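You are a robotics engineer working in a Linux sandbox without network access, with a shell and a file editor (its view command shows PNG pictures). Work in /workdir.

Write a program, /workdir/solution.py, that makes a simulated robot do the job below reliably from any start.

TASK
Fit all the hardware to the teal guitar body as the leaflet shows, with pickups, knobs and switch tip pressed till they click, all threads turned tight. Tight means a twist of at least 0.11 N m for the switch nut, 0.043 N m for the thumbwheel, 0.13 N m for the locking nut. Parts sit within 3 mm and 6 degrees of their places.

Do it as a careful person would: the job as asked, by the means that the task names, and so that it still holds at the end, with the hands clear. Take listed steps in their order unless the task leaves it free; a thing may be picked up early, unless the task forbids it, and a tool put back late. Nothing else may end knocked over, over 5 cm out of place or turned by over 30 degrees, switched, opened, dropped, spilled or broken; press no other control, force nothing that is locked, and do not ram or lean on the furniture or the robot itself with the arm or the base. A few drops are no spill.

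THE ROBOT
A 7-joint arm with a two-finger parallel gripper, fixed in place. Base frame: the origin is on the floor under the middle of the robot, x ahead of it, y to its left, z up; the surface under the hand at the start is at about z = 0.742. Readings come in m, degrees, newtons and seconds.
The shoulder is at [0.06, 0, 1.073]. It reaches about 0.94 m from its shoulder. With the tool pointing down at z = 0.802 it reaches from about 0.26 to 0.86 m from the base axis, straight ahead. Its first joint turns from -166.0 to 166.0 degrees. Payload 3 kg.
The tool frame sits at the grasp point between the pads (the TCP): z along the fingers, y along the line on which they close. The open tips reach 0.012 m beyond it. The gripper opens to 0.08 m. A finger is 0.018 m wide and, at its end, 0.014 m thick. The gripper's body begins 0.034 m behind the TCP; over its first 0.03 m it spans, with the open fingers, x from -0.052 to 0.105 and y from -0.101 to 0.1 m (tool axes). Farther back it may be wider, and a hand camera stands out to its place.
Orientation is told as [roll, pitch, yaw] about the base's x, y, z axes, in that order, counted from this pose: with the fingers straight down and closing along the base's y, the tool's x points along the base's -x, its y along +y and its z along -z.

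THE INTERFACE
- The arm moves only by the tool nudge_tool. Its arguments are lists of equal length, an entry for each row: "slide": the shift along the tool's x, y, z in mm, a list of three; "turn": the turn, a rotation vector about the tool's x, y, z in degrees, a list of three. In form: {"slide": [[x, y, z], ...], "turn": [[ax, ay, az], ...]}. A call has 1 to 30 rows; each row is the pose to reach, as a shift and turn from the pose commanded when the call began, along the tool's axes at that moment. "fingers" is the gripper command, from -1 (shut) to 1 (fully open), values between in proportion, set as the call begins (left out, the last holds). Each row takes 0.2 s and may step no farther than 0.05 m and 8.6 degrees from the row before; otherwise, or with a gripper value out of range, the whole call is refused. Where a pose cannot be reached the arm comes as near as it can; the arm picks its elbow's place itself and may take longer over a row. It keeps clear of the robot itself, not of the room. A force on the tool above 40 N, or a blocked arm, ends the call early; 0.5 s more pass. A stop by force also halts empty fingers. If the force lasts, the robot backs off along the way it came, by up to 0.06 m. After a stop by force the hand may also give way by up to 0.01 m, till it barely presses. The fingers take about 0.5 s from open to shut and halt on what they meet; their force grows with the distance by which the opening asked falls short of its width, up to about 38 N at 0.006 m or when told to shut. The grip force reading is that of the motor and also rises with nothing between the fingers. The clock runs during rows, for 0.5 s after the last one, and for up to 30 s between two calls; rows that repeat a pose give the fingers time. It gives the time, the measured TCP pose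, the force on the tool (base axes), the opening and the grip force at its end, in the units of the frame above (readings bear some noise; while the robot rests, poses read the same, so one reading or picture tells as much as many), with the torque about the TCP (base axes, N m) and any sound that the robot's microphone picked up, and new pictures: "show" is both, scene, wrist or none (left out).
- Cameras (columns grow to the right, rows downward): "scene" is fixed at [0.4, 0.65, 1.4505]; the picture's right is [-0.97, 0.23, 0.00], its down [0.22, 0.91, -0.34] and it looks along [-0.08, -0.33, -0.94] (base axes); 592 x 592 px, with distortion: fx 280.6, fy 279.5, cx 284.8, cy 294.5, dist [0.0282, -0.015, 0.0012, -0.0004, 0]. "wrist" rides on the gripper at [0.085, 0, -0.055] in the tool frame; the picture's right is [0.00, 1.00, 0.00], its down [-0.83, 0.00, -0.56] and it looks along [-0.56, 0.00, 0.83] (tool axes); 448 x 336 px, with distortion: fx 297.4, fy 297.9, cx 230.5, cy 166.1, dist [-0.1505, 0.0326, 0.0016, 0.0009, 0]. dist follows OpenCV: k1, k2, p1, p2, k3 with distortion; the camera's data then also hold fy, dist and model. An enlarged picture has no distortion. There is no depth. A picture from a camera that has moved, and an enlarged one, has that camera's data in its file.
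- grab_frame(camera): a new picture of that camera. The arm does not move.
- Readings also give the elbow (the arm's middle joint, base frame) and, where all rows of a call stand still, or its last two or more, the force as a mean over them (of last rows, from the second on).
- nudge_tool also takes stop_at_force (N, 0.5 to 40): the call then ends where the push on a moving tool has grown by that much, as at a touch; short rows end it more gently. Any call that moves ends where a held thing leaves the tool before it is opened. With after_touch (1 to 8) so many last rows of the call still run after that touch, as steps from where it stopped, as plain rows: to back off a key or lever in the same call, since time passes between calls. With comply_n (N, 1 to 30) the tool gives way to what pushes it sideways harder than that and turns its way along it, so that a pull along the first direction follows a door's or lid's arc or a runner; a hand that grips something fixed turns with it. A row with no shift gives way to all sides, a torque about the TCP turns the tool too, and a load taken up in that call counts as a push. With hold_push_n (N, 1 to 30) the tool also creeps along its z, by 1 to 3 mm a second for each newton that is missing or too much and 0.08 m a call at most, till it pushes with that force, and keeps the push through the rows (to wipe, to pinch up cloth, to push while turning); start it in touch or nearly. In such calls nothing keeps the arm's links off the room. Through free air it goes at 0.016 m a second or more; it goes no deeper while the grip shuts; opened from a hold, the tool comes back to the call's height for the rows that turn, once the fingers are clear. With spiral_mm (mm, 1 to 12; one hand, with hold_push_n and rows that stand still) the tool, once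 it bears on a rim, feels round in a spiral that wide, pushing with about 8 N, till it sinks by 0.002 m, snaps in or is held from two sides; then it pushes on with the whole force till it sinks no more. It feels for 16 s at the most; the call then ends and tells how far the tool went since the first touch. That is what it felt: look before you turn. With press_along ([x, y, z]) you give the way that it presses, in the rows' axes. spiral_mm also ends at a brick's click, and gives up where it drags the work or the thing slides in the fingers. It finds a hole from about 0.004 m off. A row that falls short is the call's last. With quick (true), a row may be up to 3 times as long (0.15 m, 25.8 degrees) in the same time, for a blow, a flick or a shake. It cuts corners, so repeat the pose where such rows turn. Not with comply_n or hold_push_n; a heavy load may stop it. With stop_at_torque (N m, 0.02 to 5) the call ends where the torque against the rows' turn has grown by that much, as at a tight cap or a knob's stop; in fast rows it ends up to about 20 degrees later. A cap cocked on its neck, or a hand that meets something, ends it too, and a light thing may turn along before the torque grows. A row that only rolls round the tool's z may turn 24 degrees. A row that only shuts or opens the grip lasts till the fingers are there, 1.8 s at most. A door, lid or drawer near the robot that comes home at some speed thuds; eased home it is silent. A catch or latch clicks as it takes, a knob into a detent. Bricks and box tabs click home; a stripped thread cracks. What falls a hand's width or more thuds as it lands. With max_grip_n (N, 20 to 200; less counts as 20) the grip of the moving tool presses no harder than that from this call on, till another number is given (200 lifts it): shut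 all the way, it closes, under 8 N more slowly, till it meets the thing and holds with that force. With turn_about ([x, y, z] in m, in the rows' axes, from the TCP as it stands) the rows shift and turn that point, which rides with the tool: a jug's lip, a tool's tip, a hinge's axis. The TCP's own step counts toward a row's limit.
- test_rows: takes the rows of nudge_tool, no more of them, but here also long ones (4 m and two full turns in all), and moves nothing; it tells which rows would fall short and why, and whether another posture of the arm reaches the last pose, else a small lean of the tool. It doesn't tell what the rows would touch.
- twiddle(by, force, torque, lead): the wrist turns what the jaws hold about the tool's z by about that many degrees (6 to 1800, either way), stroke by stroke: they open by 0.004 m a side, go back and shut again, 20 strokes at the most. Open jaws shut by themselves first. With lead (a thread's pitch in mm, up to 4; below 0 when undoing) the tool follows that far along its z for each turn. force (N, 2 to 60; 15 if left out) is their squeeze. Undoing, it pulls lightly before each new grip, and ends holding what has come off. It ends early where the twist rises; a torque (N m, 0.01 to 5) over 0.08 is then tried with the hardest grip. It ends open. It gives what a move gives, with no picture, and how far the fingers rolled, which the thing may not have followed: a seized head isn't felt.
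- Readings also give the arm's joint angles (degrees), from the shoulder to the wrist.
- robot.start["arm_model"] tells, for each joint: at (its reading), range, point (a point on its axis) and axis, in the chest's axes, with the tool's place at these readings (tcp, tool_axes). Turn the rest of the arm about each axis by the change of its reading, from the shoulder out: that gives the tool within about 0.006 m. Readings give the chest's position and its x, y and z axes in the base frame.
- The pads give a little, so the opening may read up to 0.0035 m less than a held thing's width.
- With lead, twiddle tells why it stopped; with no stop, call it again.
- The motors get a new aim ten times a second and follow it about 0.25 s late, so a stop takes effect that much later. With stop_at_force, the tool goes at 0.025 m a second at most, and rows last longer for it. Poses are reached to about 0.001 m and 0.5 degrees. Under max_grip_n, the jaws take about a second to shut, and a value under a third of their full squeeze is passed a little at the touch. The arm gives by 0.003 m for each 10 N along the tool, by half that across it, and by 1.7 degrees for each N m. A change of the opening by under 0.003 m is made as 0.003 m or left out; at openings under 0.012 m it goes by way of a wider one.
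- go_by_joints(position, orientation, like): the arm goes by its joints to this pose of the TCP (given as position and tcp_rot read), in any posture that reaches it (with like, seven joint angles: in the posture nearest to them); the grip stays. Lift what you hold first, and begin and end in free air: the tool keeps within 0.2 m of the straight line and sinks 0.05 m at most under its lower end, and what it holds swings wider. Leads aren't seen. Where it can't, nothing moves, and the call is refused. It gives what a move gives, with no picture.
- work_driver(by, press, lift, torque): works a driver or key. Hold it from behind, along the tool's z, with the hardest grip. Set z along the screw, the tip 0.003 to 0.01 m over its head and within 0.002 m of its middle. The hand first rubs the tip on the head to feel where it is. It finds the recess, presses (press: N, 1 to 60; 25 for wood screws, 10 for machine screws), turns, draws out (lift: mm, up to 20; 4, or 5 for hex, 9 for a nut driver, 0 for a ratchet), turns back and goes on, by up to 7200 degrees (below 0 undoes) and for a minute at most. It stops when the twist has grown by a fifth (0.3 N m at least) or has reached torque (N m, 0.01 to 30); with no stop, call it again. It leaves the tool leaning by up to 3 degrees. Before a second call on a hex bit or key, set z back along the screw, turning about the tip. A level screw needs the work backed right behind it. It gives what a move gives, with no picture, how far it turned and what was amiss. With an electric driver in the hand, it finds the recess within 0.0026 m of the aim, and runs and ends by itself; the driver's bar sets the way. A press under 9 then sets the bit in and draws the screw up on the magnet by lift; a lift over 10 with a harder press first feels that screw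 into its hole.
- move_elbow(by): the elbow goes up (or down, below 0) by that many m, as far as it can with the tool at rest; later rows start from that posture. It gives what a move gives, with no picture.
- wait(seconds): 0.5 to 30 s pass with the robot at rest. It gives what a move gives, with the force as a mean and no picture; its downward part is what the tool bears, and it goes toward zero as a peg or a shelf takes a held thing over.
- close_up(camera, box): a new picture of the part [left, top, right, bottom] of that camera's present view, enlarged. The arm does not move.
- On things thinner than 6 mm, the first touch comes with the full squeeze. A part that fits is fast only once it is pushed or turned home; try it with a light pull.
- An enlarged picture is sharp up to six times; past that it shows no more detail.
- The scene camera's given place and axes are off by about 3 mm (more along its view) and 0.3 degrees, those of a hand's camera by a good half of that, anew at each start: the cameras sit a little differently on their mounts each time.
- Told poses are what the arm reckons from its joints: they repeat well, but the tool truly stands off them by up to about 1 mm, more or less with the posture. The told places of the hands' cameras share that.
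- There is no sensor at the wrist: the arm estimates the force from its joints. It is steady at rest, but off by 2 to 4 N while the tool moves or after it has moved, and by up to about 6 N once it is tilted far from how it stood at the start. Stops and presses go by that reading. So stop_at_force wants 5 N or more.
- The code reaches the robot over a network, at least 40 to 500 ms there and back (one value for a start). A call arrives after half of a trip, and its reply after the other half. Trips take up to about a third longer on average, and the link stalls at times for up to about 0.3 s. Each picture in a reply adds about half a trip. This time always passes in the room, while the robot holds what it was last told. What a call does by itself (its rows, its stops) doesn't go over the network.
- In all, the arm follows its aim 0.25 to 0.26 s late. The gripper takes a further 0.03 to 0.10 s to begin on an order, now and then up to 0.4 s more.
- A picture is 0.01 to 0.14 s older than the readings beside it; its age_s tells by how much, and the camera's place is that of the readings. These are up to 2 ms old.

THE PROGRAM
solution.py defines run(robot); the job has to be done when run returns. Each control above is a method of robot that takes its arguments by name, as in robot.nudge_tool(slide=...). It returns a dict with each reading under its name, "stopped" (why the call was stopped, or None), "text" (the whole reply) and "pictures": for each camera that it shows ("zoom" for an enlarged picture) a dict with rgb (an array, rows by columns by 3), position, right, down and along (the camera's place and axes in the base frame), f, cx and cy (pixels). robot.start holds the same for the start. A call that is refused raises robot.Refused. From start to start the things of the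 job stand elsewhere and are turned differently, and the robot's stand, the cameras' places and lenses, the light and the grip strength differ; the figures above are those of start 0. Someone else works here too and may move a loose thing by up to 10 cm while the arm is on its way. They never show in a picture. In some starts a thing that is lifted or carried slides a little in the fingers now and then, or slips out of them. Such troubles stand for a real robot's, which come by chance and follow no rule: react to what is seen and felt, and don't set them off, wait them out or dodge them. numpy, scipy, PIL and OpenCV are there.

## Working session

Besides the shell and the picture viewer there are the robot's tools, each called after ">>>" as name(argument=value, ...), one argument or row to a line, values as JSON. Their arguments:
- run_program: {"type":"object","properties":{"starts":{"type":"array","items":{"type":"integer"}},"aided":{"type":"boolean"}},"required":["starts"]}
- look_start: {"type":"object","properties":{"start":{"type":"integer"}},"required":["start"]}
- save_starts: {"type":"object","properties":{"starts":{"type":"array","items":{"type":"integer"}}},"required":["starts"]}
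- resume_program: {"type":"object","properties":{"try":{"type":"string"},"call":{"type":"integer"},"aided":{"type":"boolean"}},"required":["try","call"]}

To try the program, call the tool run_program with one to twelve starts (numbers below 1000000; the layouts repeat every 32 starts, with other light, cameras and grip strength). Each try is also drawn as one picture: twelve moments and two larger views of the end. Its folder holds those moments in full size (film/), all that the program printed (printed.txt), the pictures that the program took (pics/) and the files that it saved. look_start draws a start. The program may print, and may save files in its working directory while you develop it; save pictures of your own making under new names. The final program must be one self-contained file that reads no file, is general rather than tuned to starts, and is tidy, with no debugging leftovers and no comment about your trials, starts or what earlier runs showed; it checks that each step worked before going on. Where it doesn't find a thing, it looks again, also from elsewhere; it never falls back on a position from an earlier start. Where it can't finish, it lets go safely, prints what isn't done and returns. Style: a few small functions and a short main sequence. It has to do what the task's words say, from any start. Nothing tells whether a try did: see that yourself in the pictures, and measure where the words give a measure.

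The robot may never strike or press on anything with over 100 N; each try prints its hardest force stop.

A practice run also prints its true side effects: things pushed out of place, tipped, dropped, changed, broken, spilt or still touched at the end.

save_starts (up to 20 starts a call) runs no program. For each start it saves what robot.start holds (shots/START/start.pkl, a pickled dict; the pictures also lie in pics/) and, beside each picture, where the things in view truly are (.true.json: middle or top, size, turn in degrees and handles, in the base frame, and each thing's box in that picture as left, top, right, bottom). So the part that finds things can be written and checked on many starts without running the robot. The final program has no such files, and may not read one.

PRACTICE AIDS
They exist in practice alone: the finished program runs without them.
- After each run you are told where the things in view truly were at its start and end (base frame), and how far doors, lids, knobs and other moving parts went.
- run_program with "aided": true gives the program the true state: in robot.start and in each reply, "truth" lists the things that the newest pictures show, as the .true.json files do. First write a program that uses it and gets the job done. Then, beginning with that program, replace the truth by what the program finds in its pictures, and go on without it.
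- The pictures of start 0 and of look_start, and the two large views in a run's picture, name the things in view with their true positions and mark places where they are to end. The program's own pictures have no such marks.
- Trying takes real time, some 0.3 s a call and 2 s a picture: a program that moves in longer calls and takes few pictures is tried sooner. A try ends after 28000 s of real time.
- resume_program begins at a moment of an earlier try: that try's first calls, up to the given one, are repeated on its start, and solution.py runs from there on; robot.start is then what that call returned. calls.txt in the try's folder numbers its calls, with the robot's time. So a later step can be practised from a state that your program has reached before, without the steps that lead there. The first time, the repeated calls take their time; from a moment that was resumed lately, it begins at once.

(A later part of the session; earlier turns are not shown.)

```bash
cd /workdir/src; cat j_fit.py c_job.py; ls ../runs/032_start257 | head -30; ls ../runs/032_start281 | head; cat ../dev/mo.py ../dev/e6.py ../dev/rb.py
```

```text
# ---------------------------------------------------------------- fitting

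TWISTS = (0.19, 0.16, 0.135)  # N m, each more than any thread needs; the pads may slip before the first
TURNS = 6  # from a thread's start to its end


def over(part, place, height):
    """The tool pose that holds the load upright at this height over its place."""
    rotation = turn(swing(upright(90) @ part.frame[:3, 2], Z)) @ upright(90)
    if not part.shape.round:
        askew = wrapped(2 * (heading(place[:3, 1]) - heading(rotation @ part.frame[:3, 1]))) / 2
        rotation = turn(Z * askew) @ rotation
    return pose(place[:3, 3] + Z * height - rotation @ part.frame[:3, 3], rotation)


def sink(bench, step, place):
    """Push the load down from just over its seat, feeling round if it lands on the rim; tells whether it went on."""
    arm, part, clicks = bench.arm, bench.load, bench.arm.clicks

    def height():
        return (arm.tool @ part.frame)[2, 3] - place[2, 3]

    arm.move(over(part, place, step.over + 7), pace=8)
    arm.move(over(part, place, step.over + 2.5), pace=4)
    for attempt, force in enumerate((7, 14, 14, 14)):
        if attempt > 1:
            if step.hitch and height() < step.over - 1.2:
                break
            arm.feel()
        beyond = 1 if step.action == "lay" else 6
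        arm.move(shifted(arm.tool, Z * (step.touch - beyond - height())), pace=2, stop_at_force=force)
        if height() < step.touch + 1.8 or arm.clicks > clicks or not holding(bench):
            return holding(bench)
    arm.rise(step.over + 10 - height(), pace=6)
    return False


def lower(bench, step, place, aim):
    """Bring the load onto its seat; where it tips because one end has caught, the aim is shifted to suit."""
    part = bench.load
    arrived = travel(bench, over(part, place, step.over + 14))
    for attempt in range(5 if step.hitch else 3):
        if not holding(bench) or not arrived:
            return False
        measure_load(bench)
        length = (bench.arm.tool @ part.frame)[:3, 1]
        if attempt and abs(length[2]) > 0.025:
            aim += step.hitch * np.sign(length[2]) * length * (1, 1, 0)
        if not held_plainly(part):
            return False
        if sink(bench, step, shifted(place, aim)):
            return True
    return False


def press(arm, clicks):
    """Press down, harder each time, until there is one more click than counted, then gently to the very end."""
    for force in (12, 20, 30):
        if arm.clicks <= clicks:
            arm.move(shifted(arm.tool, -Z * 22), pace=1.5, stop_at_force=force)
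    arm.move(shifted(arm.tool, -Z * 22), pace=1.5, stop_at_force=12)


def push(bench, part, clicks):
    """Press a part home with the shut fingertips."""
    top = part.frame[:3, 3] + Z * part.shape.size[2] / 2
    if touch_down(bench, pose(top + Z * 12, upright(90)), 0):
        press(bench.arm, clicks)


def screw(arm, step, place, height):
    """Run a threaded part down in long strokes, then tighten it; tells whether the twist was felt."""
    kind, pitch = KINDS[step.name], (step.touch - step.home) / TURNS
    width = kind.shape.size[0]

    def centre(height, yaw):
        arm.move(pose(place[:3, 3] + Z * (height + kind.lift), upright(yaw)), pace=8, opening=width + 9)

    centre(height, 90)
    for _ in range(int((height - step.home) / pitch * 360 / 285)):
        arm.roll(-185 - arm.wrist, 0, width + 9)
        arm.rows([pose(place[:3, 3] + Z * (height + kind.lift), upright(arm.posture(arm.tool)[6]))])
        arm.roll(285, pitch * 285 / 360, width - 4)
        height -= pitch * 285 / 360
    arm.roll(-45 - arm.wrist, 0, width + 9)
    for twist in TWISTS:
        centre(step.home + 0.7, 135)
        arm.note(arm.robot.twiddle(by=480 if twist == TWISTS[0] else 140, force=32, torque=twist, lead=pitch))
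        if "torque asked" in arm.stopped:
            return True
    return False


def finish(bench, step, place, part, clicks):
    """Fasten a part that sits on its seat and look whether it is home."""
    arm, height = bench.arm, step.touch
    for attempt in range(3):
        if step.action == "screw":
            fast = screw(arm, step, place, height)
        else:
            if attempt:
                push(bench, part, clicks)
            fast = step.action == "lay" or arm.clicks > clicks
        arm.rise(40)
        part.frame, part.score = shifted(place, Z * (step.home if fast else height)), 1
        if not inspect(bench, part):
            if fast and step.action != "lay":
                return True
            bench.lose(part, place[:3, 3])
            return False
        x, y, height = part.frame[:3, 3] - place[:3, 3]
        seated = np.hypot(x, y) < 4.5 and part.tilt < 6
        clicked = fast and step.action == "press"
        if fast and seated and height < step.home + 2 or clicked and attempt:
            return True
        if step.action == "lay" or not (seated or clicked):
            bench.loose.append(part)
            return False
    raise Trouble(f"the {step.name} would not go home")


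def press_again(bench, clicks):
    """Press the fitted parts home again, the nearest first, if one of them has been heard to pop out."""
    pressed = [part for step, part in zip(STEPS, bench.fitted) if step.action == "press"]
    for part in sorted(pressed, key=lambda part: apart(part.frame, bench.fitted[-1].frame)):
        if bench.arm.clicks < clicks:
            push(bench, part, bench.arm.clicks)
            bench.arm.rise(40)
    if bench.arm.clicks < clicks:
        raise Trouble("a pressed part has popped out")


def assemble(bench, step):
    """Do one step of the leaflet."""
    arm, place, aim = bench.arm, measure_place(bench, step), np.zeros(3)
    due = arm.clicks + (step.action == "press")
    for _ in range(6):
        part, clicks = fetch(bench, step.name), arm.clicks
        if lower(bench, step, place, aim):
            if step.action == "press":
                press(arm, clicks)
            release(bench)
            if finish(bench, step, place, part, clicks):
                part.frame, part.score = shifted(place, Z * step.home), 1
                bench.fitted.append(part)
                return press_again(bench, due)
        elif holding(bench):
            set_down(bench)
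            place = measure_place(bench, step, afresh=True)
    raise Trouble(f"the {step.name} would not go onto its place")


def withdraw(bench):
    """Put down what is held and take the hand clear."""
    if holding(bench):
        set_down(bench)
    travel(bench, pose((0, -120, 200), upright(90)))


def run(robot):
    bench = Bench(robot)
    try:
        find_body(bench)
    except Trouble as trouble:
        return print(f"Nothing is fitted: {trouble}.")
    try:
        find_leaflet(bench)
        for centre in PATCHES[:4]:
            survey(bench, centre)
        for step in STEPS:
            assemble(bench, step)
        print("All the hardware is fitted.")
    except (Trouble, robot.Refused) as trouble:
        left = ", ".join(step.name for step in STEPS[len(bench.fitted):])
        print(f"Stopped: {trouble}. Still to be fitted: {left or 'nothing else'}.")
    withdraw(bench)


# ---------------------------------------------------------------- the job

# colour: warmth, greenness and brightness; lift: the TCP's height over the part's middle in a plain grasp;
# bore: the hole that tells the lower end from the upper one
Kind = collections.namedtuple("Kind", "shape colour lift bore", defaults=[0])
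BRASS, AMBER, BLACK = (0.70, 0.19, 5.3), (0.92, 0.17, 5.0), (0.02, 0, 4.35)
CHROME, CREAM, TEAL = (0.06, 0, 5.1), (0.21, 0.06, 5.48), (-0.23, 0.2, 5.25)
KINDS = {
    "thumbwheel": Kind(cylinder(19, 6, 4.5, 4.5), BRASS, 9),
    "spacer": Kind(cylinder(15, 10, 7.9, 7.9), BLACK, 9),
    "tailpiece": Kind(tailpiece(), CHROME, 7),
    "locking nut": Kind(cylinder(18, 14), CHROME, 13, 6.5),
    "bridge": Kind(bridge(), (0.18, 0.02, 5.0), 8),
    "bridge pickup": Kind(pickup(35, 85, 10.45), BLACK, 17),
    "neck pickup": Kind(pickup(30, 68, 9.85), CHROME, 17),
    "large ring": Kind(ring(49, 101, 36.1, 86.1), CREAM, 10),
    "small ring": Kind(ring(44, 84, 31.1, 69.1), CREAM, 10),
    "washer": Kind(Shape(0.9).block(rod(33, -0.8, 0.8, 0.5)).mark(6.2, Z * 0.8), CREAM, 9),
    "switch nut": Kind(cylinder(19, 7, 12.7, 12.7), CHROME, 9.5),
    "switch tip": Kind(cylinder(10.4, 17), AMBER, 11, 4.4),
    "volume knob": Kind(cylinder(25, 14.5, 14.9), AMBER, 10, 6.5),
    "tone knob": Kind(cylinder(25, 14.5, 14.9), BLACK, 10, 6.5)}

Seat = collections.namedtuple("Seat", "shape spot")
POSTS = [Seat(peg(rod(3.88, 2, 18.6, 1), rod(9.05, 0, 2)), (66, y, 0)) for y in (37, -37)]
STUDS = [Seat(peg(rod(5.96, 18.2, 28.2, 1), rod(7, 0, 18.2)), (115, y, 0)) for y in (41, -41)]
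CAVITIES = [Seat(cavity(36, 86), (15.3, 0, 0)), Seat(cavity(31, 69), (-74.7, 0, 0))]
WHEELS = [Seat(peg(rod(3.88, 8, 18.6, 1), rod(19, 2, 8, 0.6, 0.6)), post.spot) for post in POSTS]
PICKUPS = [Seat(pickup(35, 85, 10.45, -2.8), CAVITIES[0].spot), Seat(pickup(30, 68, 9.85, -2.8), CAVITIES[1].spot)]
SWITCH = Seat(peg(rod(3.82, 16, 24.3, 1), rod(6, 7.9, 16), rod(10, 6.6, 7.9), rod(11.5, 0, 6.6)), (-128.8, -88, 0))
LEVER = Seat(peg(rod(3.82, 16, 24.3, 1), rod(6, 9.5, 16)), SWITCH.spot)
POTS = [Seat(peg(rod(5.95, 2.6, 13.8, 1)), (x, y, 0))
        for x, y in ((11.1, 87.7), (57, 109.7), (108.9, 112.7), (154.8, 85.8))]

# over, touch and home: the heights of the part's middle as it passes the top of its seat, where it has come down
# and when it is home; hitch: how far to aim toward an end of the part that has caught on the seat
Step = collections.namedtuple("Step", "name seats action over touch home hitch", defaults=[0])
STEPS = [
    *(Step("thumbwheel", [post], "screw", 21.6, 9.5, 5.0) for post in POSTS),
    *(Step("spacer", [stud], "lay", 33.2, 5.0, 5.0) for stud in STUDS),
    Step("tailpiece", STUDS, "lay", 35.7, 17.4, 17.4),
    *(Step("locking nut", [stud], "screw", 35.2, 31.4, 25.2) for stud in STUDS),
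    Step("bridge", WHEELS, "lay", 25.1, 14.5, 14.5),
    Step("bridge pickup", CAVITIES[:1], "press", 13.0, -1.3, -2.8, -0.7),
    Step("neck pickup", CAVITIES[1:], "press", 13.0, -1.3, -2.8, -0.7),
    Step("large ring", PICKUPS[:1], "lay", 13.0, 4.9, 2.5, 0.7),
    Step("small ring", PICKUPS[1:], "lay", 13.0, 4.9, 2.5, 0.7),
    Step("washer", [SWITCH], "lay", 25.1, 5.6, 0.8),
    Step("switch nut", [SWITCH], "screw", 27.8, 11.6, 5.1),
    Step("switch tip", [LEVER], "press", 32.8, 27.3, 24.8),
    *(Step("volume knob", [pot], "press", 21.0, 12.3, 10.8) for pot in POTS[::2]),
    *(Step("tone knob", [pot], "press", 21.0, 12.3, 10.8) for pot in POTS[1::2])]

BODY_TOP, TABLE, CAVITY_FLOOR = 783.5, -43.5, -15.5
OUTLINE = np.array([
    (183, 102), (166, 123), (150, 135), (125, 144), (104, 147), (62, 140), (0, 109), (-29, 100), (-50, 102),
    (-103, 121), (-124, 122), (-142, 117), (-156, 107), (-159, 96), (-154, 87), (-132, 69), (-130, 55), (-139, 43),
    (-165, 27), (-169, -30), (-155, -44), (-152, -54), (-162, -67), (-191, -84), (-192, -99), (-174, -117),
    (-149, -124), (-125, -124), (-62, -102), (-33, -100), (-9, -108), (31, -135), (59, -144), (103, -145),
    (143, -133), (162, -117), (176, -96), (195, -28), (199, 7), (197, 53)], float)
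# what the hand keeps out of, as x range, y range and height: the valves, their rack, the tray's rim, the mat, the wall
KEEP_OUT = [((-620, -478), (68, 112), 66), ((-620, -438), (41, 110), -19), ((-427, -419), (-143, -17), -12),
            ((-206, 206), (-153, 153), -41), ((-720, 720), (330, 380), 600)]
# the outline of the two leaflets, and roughly where they stand
LEAFLET, LEAFLET_SPOTS = leaflet(), [(10, 169, -38.5), (-652, 169, -38.5)]
# the outline of the two boards that the parts are laid out on, and roughly where they lie
BOARD, BOARD_SPOTS = Shape(3.0).mark(1, (0, 0, 0), core=(69, 151)), [(290, 0, -36.5), (-290, 0, -36.5)]
# the stretches of the bench that are searched, and a free place on the body to set a part down
PATCHES = [(320, -55), (320, 165), (-320, 165), (-320, -55), (0, -55), (0, 60), (-540, -55), (540, -55), (540, 165)]
REST = np.array([72.0, -100.0, 0.0])
calls.txt
film
film.png
log.txt
o001_leaflet.jpg
o002_leaflet.jpg
o003_seat.jpg
o004_seat.jpg
o005_in_thumbwheel.jpg
o006_in_thumbwheel.jpg
o007_hand_thumbwheel.jpg
o008_in_thumbwheel.jpg
o009_in_thumbwheel.jpg
o010_seat.jpg
o011_seat.jpg
o012_in_thumbwheel.jpg
o013_in_thumbwheel.jpg
o014_hand_thumbwheel.jpg
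o015_in_thumbwheel.jpg
o016_in_thumbwheel.jpg
o017_seat.jpg
o018_seat.jpg
o019_in_spacer.jpg
o020_in_spacer.jpg
o021_hand_spacer.jpg
o022_in_spacer.jpg
o023_in_spacer.jpg
o024_seat.jpg
o025_seat.jpg
o026_in_spacer.jpg
calls.txt
film
film.png
log.txt
o001_leaflet.jpg
o002_leaflet.jpg
o003_seat.jpg
o004_seat.jpg
o005_in_thumbwheel.jpg
o006_in_thumbwheel.jpg
# mo.py RUN START cols height patterns... : montage of overlay pictures
import sys,glob,cv2,numpy as np
d=f'/workdir/runs/{sys.argv[1]}_start{sys.argv[2]}/'; cols,h=int(sys.argv[3]),int(sys.argv[4]); I=[]
for p in sys.argv[5:]:
    for f in sorted(glob.glob(d+p+'*')):
        a=cv2.imread(f); s=min(h/a.shape[0],h*4/3/a.shape[1]); a=cv2.resize(a,None,fx=s,fy=s,interpolation=cv2.INTER_AREA); c=np.zeros((h,h*4//3+1,3),np.uint8); c[:a.shape[0],:a.shape[1]]=a[:h,:c.shape[1]]; cv2.putText(c,f.split('/')[-1][:22],(3,14),0,.5,(0,255,255),1); I.append(c)
while len(I)%cols: I.append(I[0]*0)
cv2.imwrite('/workdir/v/a.png',np.vstack([np.hstack(I[k:k+cols]) for k in range(0,len(I),cols)]))
FOLDER='026_start240'
def experiment(b):
    a=b.arm; place=pose((115.8,-41.6,0)); step=STEPS[6]
    def S(): return seen(b,step.name,place[:3,3]+Z*35)
    r=a.robot.r.start; print(r['text'][:1500]); print(a.tool[:3,3],r['ft_force'])
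    for k in range(3):
        a.note(a.robot.wait(seconds=0.5)); print('wait',a.tool[:3,3],H['last']['ft_force'],S())
    for force in (7,14,14):
        a.move(shifted(a.tool,-Z*10),pace=2,stop_at_force=force); print(force,a.tool[:3,3],H['last']['ft_force'],a.stopped)
        a.note(a.robot.wait(seconds=0.5)); print('wait',a.tool[:3,3],H['last']['ft_force'],S())
# rb.py experiment.py : solution.py = src + harness + resume lib + experiment
import sys,glob
src=''.join(open(f).read() for f in sorted(glob.glob('/workdir/src/?_*.py')))+open('/workdir/dev/harness.py').read()+open('/workdir/dev/resume_lib.py').read()+open(sys.argv[1]).read()
open('/workdir/solution.py','w').write(src); compile(src,'s','exec')
```

```bash
cd /workdir/dev; cat harness.py | head -150; grep -n "def bridge" -A22 ../src/b_shape.py
```

```text
# ================================================================ practice harness
import pickle, time, os, signal, sys, traceback, re
np.set_printoptions(precision=1, suppress=True, linewidth=220)
LOG=open('log.txt','w'); H=dict(depth=0,t=0,n=0,truth=[],tag=[],shots=[],ov=0,bench=None,last={})
TN={'small pickup ring':'small ring','large pickup ring':'large ring','switch washer':'washer'}
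def log(*a): print(f"{H['t']:6.0f} {H['n']:4d}",' '*H['depth'],*a,file=LOG,flush=True)
class Dog:
    def __init__(s,r,limit,calls):
        s.r,s.t0,s.limit,s.calls,s.start,s.Refused=r,time.time(),limit,calls,r.start,r.Refused; signal.alarm(limit+600)
    def __getattr__(s,k):
        if H['n']>s.calls or time.time()-s.t0>s.limit: raise SystemExit('watchdog')
        def call(**kw):
            H['n']+=1
            try: r=getattr(s.r,k)(**kw)
            except s.Refused as e: log('REFUSED',k,e); raise
            H['t']=r.get('time_s',H['t']); H['last']=r
            if r.get('truth') is not None: H['truth']=r['truth']
            if r.get('heard'): log('heard',r['heard'])
            if k=='twiddle': log('twiddle',(r.get('stopped') or '')[:150],f"{r['position'][2]:.4f}")
            elif k=='go_by_joints': log('unwind',H.get('joints'),r['joint angles'])
            elif 'spiral_mm' in kw: log('spiral',r.get('stopped'),r['text'].split('chest axes')[-1][50:260].replace('\n',' | '),(inverse(H['bench'].arm.origin)@np.r_[np.array(r['position'])*1000,1])[:3],r['ft_force'])
            elif r.get('stopped'): log('stop',('touch' if 'changed by' in r['stopped'] else r['stopped'][:70]),'at',(inverse(H['bench'].arm.origin)@np.r_[np.array(r['position'])*1000,1])[:3])
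            elif k=='nudge_tool' and 'short' in r['text']: log('short',r['joint angles'],(inverse(H['bench'].arm.origin)@np.r_[np.array(r['position'])*1000,1])[:3])
            H['joints']=r.get('joint angles',H.get('joints'))
            if kw.get('fingers')==-1: H['shut']=r['grip_width']*1000
            return r
        return call
def true_near(name,frame):
    T=H['truth']; T=T['things'] if isinstance(T,dict) else T; o=H['bench'].arm.origin; out=[]
    for t in T:
        if 'centre' not in t: continue
        d=frame[:3,3]-apply(inverse(o),np.array(t['centre'])*1000)
        if np.linalg.norm(d)<30: out.append((np.linalg.norm(d),f"[{TN.get(t['name'],t['name'])} err {d} tilt {t.get('tilt')} yaw {wrapped(t.get('yaw',0)-heading(o[:3,0])):.0f}]"))
    return min(out)[1] if out else '[no truth]'
def P(f): return f'{f[:3,3]} tilt {angle(f[:3,2],Z):.0f} yaw {heading(f[:3,0]):.0f}'
def G(f): return f'{f[:3,3]} axis {turn_vector(turn(swing(-Z,f[:3,2])))}'
def show(name,sh,T,vs):
    for v in vs:
        I=v.rgb[...,::-1].copy()
        for p in v.project(apply(T,visible(sh,T,v)[::2,0]))[0]: cv2.circle(I,(int(p[0]*8+.5),int(p[1]*8+.5)),7,(0,0,255),-1,cv2.LINE_AA,3)
        H['ov']+=1; cv2.imwrite(f"o{H['ov']:03d}_{name.replace(' ','')}.jpg",I[::-1,::-1],[1,80])
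_vinit=View.__init__
def vinit(s,picture,frame,screens=()):
    _vinit(s,picture,frame,screens); H['views']=H.get('views',[])[-7:]+[s]
    H['shots'].append(dict(jpg=cv2.imencode('.jpg',s.rgb[...,::-1],[1,95])[1],f=s.f,c=s.centre,frame=frame,clear=cv2.imencode('.png',s.clear)[1],tag=list(H['tag']),n=H['n'],truth=H['truth']))
View.__init__=vinit
def wrap(name,before=None,after=None):
    fn=globals()[name]
    def w(*a,**k):
        tag=before(*a,**k) if before else None
        if tag is not None: log(name,tag); H['depth']+=1
        H['tag'].append((name,H['n'],str(tag)))
        try: r=fn(*a,**k)
        except Trouble as e: log(name,'TROUBLE',e); raise
        finally:
            H['tag'].pop()
            if tag is not None: H['depth']-=1
        if after:
            m=after(r,*a,**k)
            if m is not None: log(name,'->',m)
        return r
    globals()[name]=w
def a_views(r,*a,**k): H['close']=r; H['supports']=[]
def a_refine(r,*a,**k): H['support']=r[0]; H.setdefault('supports',[]).append(round(r[0],2))
def b_inspect(b,p): H.setdefault('looks',[]).append(dict(n=H['n'],name=p.name,guess=p.frame,score=p.score,cast=b.cast))
def a_inspect(r,b,p):
    H['looks'][-1].update(end=H['n'],frame=p.frame,ok=r,after=p.score,truth=true_near(p.name,p.frame))
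    show(('in_' if r else 'no_')+p.name,p.shape,p.frame,H['close']); return f"{p.name} {r} score {p.score:.2f} {H['supports'][:1]+H['supports'][-5:]} {P(p.frame)} {true_near(p.name,p.frame)}"
def a_seat(r,b,s):
    r=b.seats[s]; show('seat',s.shape,r,H['close']); return f"{s.spot} off {r[:3,3]-s.spot} yaw {heading(r[:3,0]):.1f} {H['supports']}"
def b_load(b): H['was']=b.load.frame; H['supports']=[]
def a_load(r,b):
    p=b.load; show('hand_'+p.name,p.shape,p.frame,H['views'][-1:]); return f"{G(p.frame)} was {H['was'][:3,3]} w {b.arm.width:.1f} {H['supports']} {true_near(p.name,b.arm.tool@p.frame)}"
def a_survey(r,b,c,*w):
    return f"cpu {time.process_time():.0f} clutter {len(b.clutter)} "+'; '.join(f'{p.name} {p.score:.2f} {p.frame[:3,3].round().astype(int)} {p.tilt:.0f}' for p in b.loose if np.abs(p.frame[:2,3]-c).max()<160)
def a_plan(r,b,p):
    c,tool,op=r
    if tool is None: return 'none'
    return f"cost {c:.0f} lean {angle(tool[:3,2],-Z):.0f} yaw {b.arm.posture(tool)[6]:.0f} open {op:.0f} {G(inverse(tool)@p.frame)} depths {b.relief(p).depths(apply(tool,np.r_[PALM,finger_points(op-9,op)]))} reach {b.arm.overreach(tool):.0f}"
def a_travel(r,b,goal,**k):
    if not r: return f"MISSED {goal[:3,3]} at {b.arm.tool[:3,3]} joints {H['last'].get('joint angles')}"
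def b_find(b): H['bench']=b; return ''
def where(b):
    p=b.load; return f"w {b.arm.width:.1f} part at {P(b.arm.tool@p.frame)}" if p else f"w {b.arm.width:.1f} empty"
wrap('refine',None,a_refine); wrap('close_views',None,a_views); wrap('inspect',b_inspect,a_inspect); wrap('measure_seat',None,a_seat); wrap('measure_load',b_load,a_load)
wrap('survey',lambda b,c,*w:f"{np.round(c)} {w}",a_survey); wrap('plan_grasp',None,a_plan); wrap('travel',None,a_travel)
wrap('find_body',b_find,lambda r,b:f"{P(b.arm.origin)} support {H['support']:.2f} cast {(b.cast*100).round()} shoulder {b.arm.shoulder}")
wrap('calibrate',None,lambda r,b:f"{(b.arm.mount@inverse(LENS))[:3,3]} {H['supports']}")
wrap('assemble',lambda b,s:f'==== {s.name} {s.seats[0].spot}',lambda r,b,s:f'cpu {time.process_time():.0f} real {time.time()-H["t0"]:.0f}')
wrap('drag',lambda b,p:P(p.frame),lambda r,b,p:P(p.frame)); wrap('plan_drag',None,lambda r,b,p:f'cost {r[0]:.0f} pull {r[2]}'); wrap('touch_down',lambda b,t,*o:f'{t[:3,3]} lean {angle(t[:3,2],-Z):.0f} yaw {b.arm.posture(t)[6]:.0f} depths {b.relief().depths(apply(t,PALM))} reach {b.arm.overreach(t):.0f}',lambda r,*a:r)
wrap('pick',None,lambda r,b,p,*a:f"{r} shut {H.pop('shut',-1):.1f} {where(b)}"); wrap('set_down',lambda b:''); wrap('topple',lambda b,p:'')
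wrap('lower',None,lambda r,b,s,pl,aim:f'{r} {where(b)} place {pl[:3,3]} aim {aim[:2]}'); wrap('press',None,lambda r,a,c:f"{r} tool {a.tool[:3,3]} {where(H['bench'])}")
wrap('screw',lambda a,s,p,h:f'from {h:.1f}',lambda r,*a:r); wrap('finish',None,lambda r,*a:r); wrap('push',lambda b,p,c:'')
_run=run
def run(robot):
    H['t0']=time.time(); m=re.search(r'start(\d+)',os.getcwd()); log(os.getcwd(),os.cpu_count())
    SETUP(robot)
    try: _run(Dog(robot,LIMIT,3500))
    except BaseException: log(traceback.format_exc()); print(traceback.format_exc()[-600:])
    finally:
        pickle.dump(dict(shots=H['shots'],looks=H.get('looks'),origin=H['bench'].arm.origin,start=robot.start),open('shots.pkl','wb')); print('real',round(time.time()-H['t0']),'cpu',round(time.process_time()),'robot',round(H['t']),'calls',H['n'])
LIMIT=3900
def SETUP(robot): pass
def a_leaf(r,b):
    if 'views' not in H: return
    show('leaflet',LEAFLET,b.leaflet,H['views'][-2:]); return f"{b.leaflet[:3,3]} yaw {heading(b.leaflet[:3,0]):.1f} support {H['support']:.2f}"
wrap('find_leaflet',None,a_leaf)
154:def bridge():
155-    shape = slab(13, 88, 5, -6.5, 2.5)
156-    for end in (-1, 1):
157-        shape.mark(2.4, (0, 37 * end, 2.5)).mark(2.4, (0, 37 * end, -6.5), below=True)
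158-    for y in (np.arange(6) - 2.5) * 10.4:
159-        shape.line((0, y - 4.4, 6.5), (0, y + 4.4, 6.5), unit((1, 0, 1)), unit((-1, 0, 1)))
160-        for side in (-1, 1):
161-            slope = unit((side, 0, 1))
162-            shape.line((3.9 * side, y - 4.4, 2.5), (3.9 * side, y + 4.4, 2.5), Z, slope)
163-            for end in (-1, 1):
164-                shape.line((3.9 * side, y + 4.4 * end, 2.5), (0, y + 4.4 * end, 6.5), Y * end, slope)
165-    shape.blocks.append((pose(), np.array([0, 29.2]), 1.2, 2.5, 6.5))
166-    return shape
167-
168-
169-def tailpiece():
170-    shape = slab(18, 102, 7.8, -7.5, 0.5)
171-    arch = [np.array((8.5 * np.cos(a), 0, 0.5 + 7 * np.sin(a))) for a in np.linspace(0, np.pi, 13)]
172-    faces = [unit(np.cross(Y, b - a)) for a, b in zip(arch, arch[1:])]
173-    for end in (-1, 1):
174-        shape.mark(4.1, (0, 41 * end, 0.5)).mark(4.1, (0, 41 * end, -7.5), below=True)
175-        shape.line(arch[0] + Y * 28.6 * end, arch[-1] + Y * 28.6 * end, Y * end, Y * end)
176-        for a, b, face in zip(arch, arch[1:], faces):
```

```bash
cd /workdir/dev; grep -n "==== bridge \[" -A95 ../runs/032_start257/log.txt | cut -c1-260; cat resume_lib.py
```

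```text
# ---- resume harness: RUN (folder) and experiment(bench) are defined by the experiment file
def restore(robot,folder):
    import types
    s=int(folder.split('start')[-1]); D=pickle.load(open(f'/workdir/runs/{folder}/shots.pkl','rb'))
    st=dict(D.get('start') or pickle.load(open(f'/workdir/shots/{s}/start.pkl','rb')))
    dog=Dog(robot,LIMIT,1500); dog.start=st; b=Bench(dog); H['bench']=b; H['t0']=time.time(); b.arm.rebase(D['origin']); b.arm.note(robot.start); b.arm.clicks=0
    txt=open(f'/workdir/runs/{folder}/log.txt').read()
    b.arm.mount=pose(np.array(re.search(r'calibrate -> \[(.*?)\]',txt)[1].split(),float))@LENS
    b.cast=np.array(re.search(r'cast \[(.*?)\]',txt)[1].split(),float)/100
    return b
def seen(b,name,at):
    b.arm.robot.grab_frame(camera='wrist'); T=H['truth']; T=T['things'] if isinstance(T,dict) else T; o=b.arm.origin
    c=[(np.linalg.norm(p-at),p,t) for t in T if 'centre' in t and TN.get(t['name'],t['name'])==name for p in [apply(inverse(o),np.array(t['centre'])*1000)]]
    if not c: return 'unseen'
    _,p,t=min(c,key=lambda c:c[0]); return f"{p} tilt {t.get('tilt')} yaw {wrapped(t['yaw']-heading(o[:3,0])):.0f}"
def run(robot):
    b=restore(robot,FOLDER)
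    try: experiment(b)
    except BaseException: print(traceback.format_exc()[-900:])
    finally: pickle.dump(dict(shots=H['shots'],looks=H.get('looks'),origin=b.arm.origin),open('shots.pkl','wb'))
```

```bash
cd /workdir/dev; n=$(grep -n "==== bridge" ../runs/032_start257/log.txt | head -1 | cut -d: -f1); sed -n "$n,+75p" ../runs/032_start257/log.txt | cut -c1-250
```

```text
  1013  425  assemble ==== bridge (66, 37, 0)
  1020  429   measure_seat -> (66, 37, 0) off [-0.5 -2.7  1.3] yaw 0.0 [0.51]
  1026  433   measure_seat -> (66, -37, 0) off [-1.1 -2.7  1. ] yaw 0.0 [0.5]
  1040  440   unwind [107.2, 22.2, -64.4, 127.0, 28.2, 46.7, -19.5] [42.0, 9.6, 2.0, 128.4, -0.6, 42.1, 0.4]
  1044  442   inspect -> bridge True score 0.48 [0.55, 0.25, 0.37, 0.19, 0.56, 0.28] [ 380.5 -107.6  -36.9] tilt 90 yaw 159 [no truth]
  1044  442   plan_grasp -> cost 39 lean 9 yaw 79 open 21 [ 0.  -0.4  9.2] axis [-81.   0.   0.] depths [0.  0.  0.9] reach -32
  1053  445   stop touch at [ 382.3 -108.2  -25.8]
  1060  451   pick -> True shut 12.5 w 12.5 part at [ 379.6 -107.4   -4.4] tilt 99 yaw -10
  1060  451   set_down 
  1065  454    measure_load -> [-0.1 -0.2 10.2] axis [-87.6   0.1   0. ] was [ 0.1  0.  11.2] w 12.5 [0.47, 0.36, 0.4, 0.3, 0.31] [no truth]
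  1069  456    stop touch at [  72.  -100.4   17.4]
  1086  465   inspect -> bridge True score 0.37 [0.47, 0.39, 0.52, 0.39, 0.77, 0.0] [ 71.6 -99.8   6.2] tilt 84 yaw 92 [no truth]
  1086  465   topple 
  1086  465    touch_down [  71.5 -110.1   24.9] lean 0 yaw 90 depths [0. 0. 0.] reach -3
  1097  467     unwind [-78.8, -17.9, 122.1, 127.8, 22.1, 44.7, -15.6] [40.2, 9.6, 3.8, 128.5, -1.0, 42.0, 0.8]
  1103  470     stop touch at [  71.4 -110.3   26.3]
  1104  471    touch_down -> True
  1122  482   inspect -> bridge True score 0.48 [0.2, 0.04, 0.03, 0.05, 0.79, 0.06] [  70.9 -114.4    6.8] tilt 90 yaw -113 [no truth]
  1122  482   plan_grasp -> cost 6 lean 1 yaw 0 open 20 [0. 0. 8.] axis [90. -0.  0.] depths [0. 0. 0.] reach -2
  1139  488   pick -> True shut 12.3 w 12.3 part at [  71.  -115.7   41.6] tilt 91 yaw -109
  1139  488   set_down 
  1145  490    measure_load -> [-2.7  0.1  7.8] axis [89.6  0.2  0. ] was [0.2 0.  7.7] w 12.3 [0.47, 0.41, 0.39, 0.39, 0.38] [no truth]
  1149  492    stop touch at [ 74.7 -99.4  15.2]
  1166  501   inspect -> bridge True score 0.35 [0.47, 0.41, 0.4, 0.26, 0.0, 0.23] [ 74.3 -95.5   6.7] tilt 83 yaw 93 [no truth]
  1166  501   topple 
  1166  501    touch_down [  74.3 -105.6   25.4] lean 0 yaw 90 depths [0. 0. 0.] reach -7
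  1174  503     unwind [-3.5, 14.3, 48.0, 128.1, -15.8, 43.2, 11.0] [40.5, 9.7, 3.5, 128.3, -1.1, 42.1, 0.8]
  1180  506     stop touch at [  74.3 -105.6   26.4]
  1182  507    touch_down -> True
  1199  515   inspect -> bridge True score 0.59 [0.12, 0.63, 0.62, 0.63, 0.0, 0.0] [  74.2 -103.6    5.9] tilt 150 yaw -89 [no truth]
  1199  515   topple 
  1199  515    touch_down [ 74.1 -94.7  26.8] lean 0 yaw 91 depths [0. 0. 0.] reach -9
  1213  518     stop touch at [ 73.5 -93.3  25.4]
  1214  519    touch_down -> True
  1231  527   inspect -> bridge True score 0.53 [0.13, 0.61, 0.6, 0.61, 0.0, 0.04] [  74.  -104.9    5.9] tilt 150 yaw -89 [no truth]
  1231  527   topple 
  1231  527    touch_down [ 73.9 -96.   26.8] lean 0 yaw 91 depths [0. 0. 0.] reach -9
  1242  529     unwind [82.4, 12.3, -38.7, 128.3, 11.1, 42.6, -7.8] [41.7, 9.6, 2.3, 128.5, -0.3, 41.9, 0.2]
  1248  532     stop touch at [ 73.7 -95.2  26. ]
  1250  533    touch_down -> True
  1267  542   inspect -> bridge True score 0.54 [0.13, 0.61, 0.6, 0.61, 0.0, 0.07] [  74.1 -104.9    5.9] tilt 150 yaw -89 [no truth]
  1267  542   topple 
  1267  542    touch_down [ 74.  -96.   26.7] lean 0 yaw 91 depths [0. 0. 0.] reach -9
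  1280  545     stop touch at [ 74.1 -95.6  26.3]
  1281  546    touch_down -> True
  1300  555   unwind [88.3, 13.1, -44.4, 128.6, 13.3, 42.5, -9.2] [42.1, 9.5, 1.8, 128.6, -0.3, 41.8, 0.1]
  1305  557   inspect -> bridge True score 0.52 [0.14, 0.6, 0.6, 0.6, 0.0, 0.07] [  74.1 -105.1    5.9] tilt 150 yaw -89 [no truth]
  1305  557   topple 
  1305  557    touch_down [ 74.  -96.2  26.8] lean 0 yaw 91 depths [0. 0. 0.] reach -9
  1318  560     stop touch at [ 74.  -95.7  26.2]
  1320  561    touch_down -> True
  1337  570   inspect -> bridge True score 0.55 [0.09, 0.62, 0.6, 0.62, 0.0, 0.0] [  74.1 -105.5    6. ] tilt 149 yaw -89 [no truth]
  1337  570   topple 
  1337  570    touch_down [ 74.  -96.6  26.9] lean 0 yaw 90 depths [0. 0. 0.] reach -9
  1351  573     stop touch at [ 74.4 -96.   26.2]
  1352  574    touch_down -> True
  1370  583   inspect -> bridge True score 0.55 [0.1, 0.61, 0.59, 0.61, 0.0, 0.0] [  74.  -105.4    6.1] tilt 149 yaw -89 [no truth]
  1370  583   topple 
  1370  583    touch_down [ 73.9 -96.6  27. ] lean 0 yaw 90 depths [0. 0. 0.] reach -9
  1382  586     stop touch at [ 73.5 -96.9  26.9]
  1384  587    touch_down -> True
  1402  595   unwind [89.7, 13.5, -45.9, 128.3, 14.0, 42.8, -9.7] [41.8, 9.5, 2.1, 128.5, -0.4, 42.0, 0.1]
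  1408  597   inspect -> bridge True score 0.54 [0.13, 0.62, 0.59, 0.62, 0.0, 0.0] [  74.  -105.5    6. ] tilt 149 yaw -90 [no truth]
  1408  597   topple 
  1408  597    touch_down [ 73.9 -96.7  26.9] lean 0 yaw 90 depths [0. 0. 0.] reach -9
  1421  600     stop touch at [ 73.7 -96.5  26.3]
  1423  601    touch_down -> True
  1440  609   inspect -> bridge True score 0.55 [0.09, 0.62, 0.59, 0.62, 0.0, 0.0] [  74.  -105.9    6.1] tilt 149 yaw -89 [no truth]
  1440  609   topple 
  1440  609    touch_down [ 73.9 -97.   27. ] lean 0 yaw 91 depths [0. 0. 0.] reach -9
  1453  612     stop touch at [ 73.6 -96.2  26.4]
  1454  613    touch_down -> True
  1471  621   inspect -> bridge True score 0.54 [0.13, 0.61, 0.59, 0.61, 0.0, 0.0] [  74.1 -106.1    6.1] tilt 149 yaw -89 [no truth]
  1471  621   topple 
  1471  621    touch_down [ 73.9 -97.2  27. ] lean 0 yaw 91 depths [0. 0. 0.] reach -9
  1484  624     stop touch at [ 74.2 -97.7  26.8]
```

```bash
cd /workdir/dev; ls ../runs/032_start257 | grep -E "^o0(5|6|7)"| tr '\n' ' '; python3 mo.py 032 257 4 330 o055 o056 o057 o058 o059 o060 o061 o062 o063 o064 o065 o066 o067 o068 o069 o070 o071 o072 o073 o074; cat ../src/e_find.py | sed -n 1,117p; grep -n "def right_way_up" -B22 -A22 ../src/d_fit.py
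```

```text
o050_in_lockingnut.jpg o051_seat.jpg o052_seat.jpg o053_seat.jpg o054_seat.jpg o055_in_bridge.jpg o056_in_bridge.jpg o057_in_bridge.jpg o058_hand_bridge.jpg o059_in_bridge.jpg o060_in_bridge.jpg o061_in_bridge.jpg o062_in_bridge.jpg o063_in_bridge.jpg o064_in_bridge.jpg o065_hand_bridge.jpg o066_in_bridge.jpg o067_in_bridge.jpg o068_in_bridge.jpg o069_in_bridge.jpg o070_in_bridge.jpg o071_in_bridge.jpg o072_in_bridge.jpg o073_in_bridge.jpg o074_in_bridge.jpg o075_in_bridge.jpg o076_in_bridge.jpg o077_in_bridge.jpg o078_in_bridge.jpg o079_in_bridge.jpg 

# ---------------------------------------------------------------- searching for parts

CELL, LAYER, LAYERS = 1.25, 2.5, 20
ROUND_LEANS = [(0, 0), (20, 0), (40, 0), (62, 0), (90, 0)]
LONG_LEANS = [(0, 0), (20, 0), (-20, 0), (0, 11), (0, -11), (90, 0), (-90, 0)]


def flatten(views, corner, cells):
    """Edge directions (as doubled angles) that pictures from one eye show on a level plane, and where they show it."""
    steps = (np.arange(2 * cells) - 0.5) * CELL / 2
    plane = (corner + grid(steps, steps, [0])).reshape(2 * cells, -1, 3)
    field = np.zeros(plane.shape, np.float32)
    for view in views:
        pixels, depth = view.project(plane)
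        rgb = cv2.GaussianBlur(view.rgb, (0, 0), np.clip(0.2 * view.f / depth.mean(), 0.1, 4))
        smooth = cv2.GaussianBlur(np.log(lookup(rgb, pixels).astype(np.float32) + 25), (0, 0), 1.0)
        gy, gx = cv2.Sobel(smooth, -1, 1, 0), cv2.Sobel(smooth, -1, 0, 1)
        xx, yy, xy = (np.einsum("ijk,ijk->ij", a, b) for a, b in ((gx, gx), (gy, gy), (gx, gy)))
        weight = lookup(view.clear, pixels) / (xx + yy + 0.2)
        field += np.dstack([yy - xx, -2 * xy, xx + yy + 0.2]) * weight[..., None]
    return cv2.resize(field / np.maximum(field[..., 2:], 1), (cells, cells), interpolation=cv2.INTER_AREA)


@functools.lru_cache(maxsize=None)
def templates(shape, lean):
    """For each heading of a leaning shape: its rotation, its middle's height, and edge points with their directions."""
    tilt, dip = lean
    yaws = range(0, 360, 360 // (1 + tilt // 5)) if shape.round else range(0, 180, 5)
    eyes, out = grid((-110, 110), (-110, 110), [350]), []
    for yaw in yaws:
        rotation = turn(Z * yaw) @ turn(X * dip) @ turn(Y * tilt)
        edges = shape.edges[np.nonzero(shape.facing(eyes @ rotation))[1], :2] @ rotation.T
        edges = edges[np.abs(edges[:, 1, 2]) < 0.7]
        bins = np.round(np.arctan2(edges[:, 1, 1], edges[:, 1, 0]) * 8 / np.pi).astype(int) % 8
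        order = np.argsort(bins, kind="stable")
        shares = np.cumsum(np.bincount(bins)[bins[order]] ** -0.6)
        picks = order[np.searchsorted(shares, (np.arange(80) + 0.5) / 80 * shares[-1])]
        out.append((rotation, -(shape.points @ rotation[2]).min(), edges[picks, 0], bins[picks]))
    return out


class Volume:
    """The edges on which pictures from several eyes agree, in level layers above a square of the floor."""

    def __init__(self, groups, centre, half, floor):
        self.groups, self.corner = groups, np.r_[np.subtract(centre, half), floor]
        cells = 2 * int(half / CELL)
        total = np.zeros((LAYERS, cells, cells, 3), np.float32)
        for views in groups:
            field, eye = flatten(views, self.corner + Z * 15, cells), views[0].eye - self.corner
            for k, scale in enumerate((eye[2] - np.arange(LAYERS) * LAYER) / (eye[2] - 15)):
                zoom = np.c_[np.eye(2) * scale, eye[1::-1] / CELL * (1 - scale)]
                total[k] += cv2.warpAffine(field, zoom, (cells, cells))
        self.edges = (total[..., 0] + 1j * total[..., 1]) / np.maximum(total[..., 2], min(len(groups), 2.5))
        self.strength = {shrink: self.by_direction(shrink) for shrink in (1, 2)}

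    def by_direction(self, shrink):
        cells = self.edges.shape[1] // shrink
        edges = self.edges.reshape(LAYERS, cells, shrink, cells, shrink).mean((2, 4))
        edges = np.pad(edges, ((1, 12), (0, 0), (0, 0))).ravel()
        return [np.int16(np.maximum((edges * 1j ** (-k / 2)).real, -0.3) * 100) for k in range(8)]

    def ridges(self):
        """Points on the clear edges."""
        strength = np.abs(self.edges)
        cells = np.argwhere(strength.max(0) > 0.62)
        return self.corner + np.c_[cells * CELL, strength.argmax(0)[tuple(cells.T)] * LAYER]

    def propose(self, shape, lean, count):
        """The poses at which a leaning shape best matches the edges, each with its score."""
        shrink = 1 if shape.round else 2
        cell, cells, options = CELL * shrink, self.edges.shape[1] // shrink, templates(shape, lean)
        top, choice = np.zeros((2, 8 * cells * cells), np.int16)
        for k, (_, height, points, bins) in enumerate(options):
            spots = np.round((points + Z * height) / (cell, cell, LAYER)).astype(int)
            total = np.zeros_like(top)
            for start, direction in zip(np.maximum((spots + (0, 0, 1)) @ (cells, 1, cells * cells), 0), bins):
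                total += self.strength[shrink][direction][start:start + len(top)]
            choice[total > top] = k
            np.maximum(top, total, out=top)
        top, choice = top.reshape(8, cells, cells), choice.reshape(8, cells, cells)
        level, score = top.argmax(0), top.max(0)
        peaks = np.argwhere((score == ndimage.maximum_filter(score, 9)) & (score > 800))
        for i, j in peaks[np.argsort(-score[tuple(peaks.T)])[:count]]:
            rotation, height = options[choice[level[i, j], i, j]][:2]
            place = (i + 0.5) * cell - CELL / 2, (j + 0.5) * cell - CELL / 2, level[i, j] * LAYER + height
            yield score[i, j] / 8000, pose(self.corner + place, rotation)

    def showing(self, shape, frame):
        """From each eye, the picture that shows most of a shape."""
        corners = np.r_[shape.box(frame, 0), shape.box(frame, 8)]
        shown = [best((view.sees(corners).sum(), view) for view in views) for views in self.groups]
        return [view for count, view in shown if count > 7]

    def places(self, kind, cast, count):
        """Where a kind of part may lie, the likeliest place first; each place is a list of scores and poses."""
        leans, places = ROUND_LEANS if kind.shape.round else LONG_LEANS, []
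        guesses = [guess for lean in leans for guess in self.propose(kind.shape, lean, count)]
        suits = likeness(kind, [frame for _, frame in guesses], sum(self.groups, []), cast) if guesses else []
        for score, frame in ranked((score * suit, frame) for (score, frame), suit in zip(guesses, suits)):
            place = next((place for place in places if apart(place[0][1], frame) < 9), None)
            if place:
                place.append((score, frame))
            elif score > 0.1:
                places.append([(score, frame)])
        return places

    def fit(self, kind, cast, place):
        """The score and the pose of a kind of part at such a place."""
        views = self.showing(kind.shape, place[0][1])
        if len(views) < 2:
            return 0.0, place[0][1]
        support, frame = best(refine(kind.shape, frame, views, COARSE, FREE, judge=evenly)
                              for score, frame in place[:6] if score > 0.6 * place[0][0])
        return support * likeness(kind, [frame], views, cast)[0] ** 0.5, frame
143-
144-def ranked(fits):
145-    return sorted(fits, key=lambda fit: -fit[0])
146-
147-
148-def likeness(kind, frames, views, cast):
149-    """For each pose: how well the colour just inside the outline suits the kind of part, from 0 to 1."""
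150-    points = np.array([apply(frame, kind.shape.inner) for frame in frames])
151-    shown = np.array([view.sees(points).mean(1) > 0.8 for view in views])
152-    colours = np.array([view.colour(points) for view in views]) - cast
153-    misfit = np.sum(((colours - kind.colour) / (0.3, 0.13, 0.75)) ** 2, -1)
154-    return (shown / (1 + misfit ** 2)).sum(0) / np.maximum(shown.sum(0), 1)
155-
156-
157-def attitudes(shape, frame):
158-    """A pose turned about its middle in all the ways that the part may lie."""
159-    if not shape.round:
160-        return [frame @ pose(rotation=turn(Y * roll)) for roll in range(0, 360, 12)]
161-    return [pose(frame[:3, 3], turn(Z * yaw) @ turn(Y * tilt))
162-            for tilt in (0, 30, 60, 90) for yaw in range(0, 360, 360 // (1 + tilt // 5))]
163-
164-
165:def right_way_up(kind, frame, views):
166-    """The pose, turned over if the pictures show the part's underside at what was taken for its top."""
167-    sign, middle = telltale(kind.shape, kind.bore), sum(kind.shape.blocks[0][3:]) / 2
168-
169-    def evidence(way):
170-        if not len(sign.edges):
171-            return way[2, 2]
172-        facing = [view for view in views if angle(view.eye - way[:3, 3], way[:3, 2] * (-1 if kind.bore else 1)) < 77]
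173-        support = refine(sign, way, facing, (0.4, 0.3, 0.25), (0.3, 0.3, 0.3, 0.1, 0.1, 0.1))[0]
174-        return support - (0.3 if kind.bore else 0.12) if facing else 0
175-
176-    return max(frame, frame @ pose(2 * Z * middle, DOWN), key=evidence)
```

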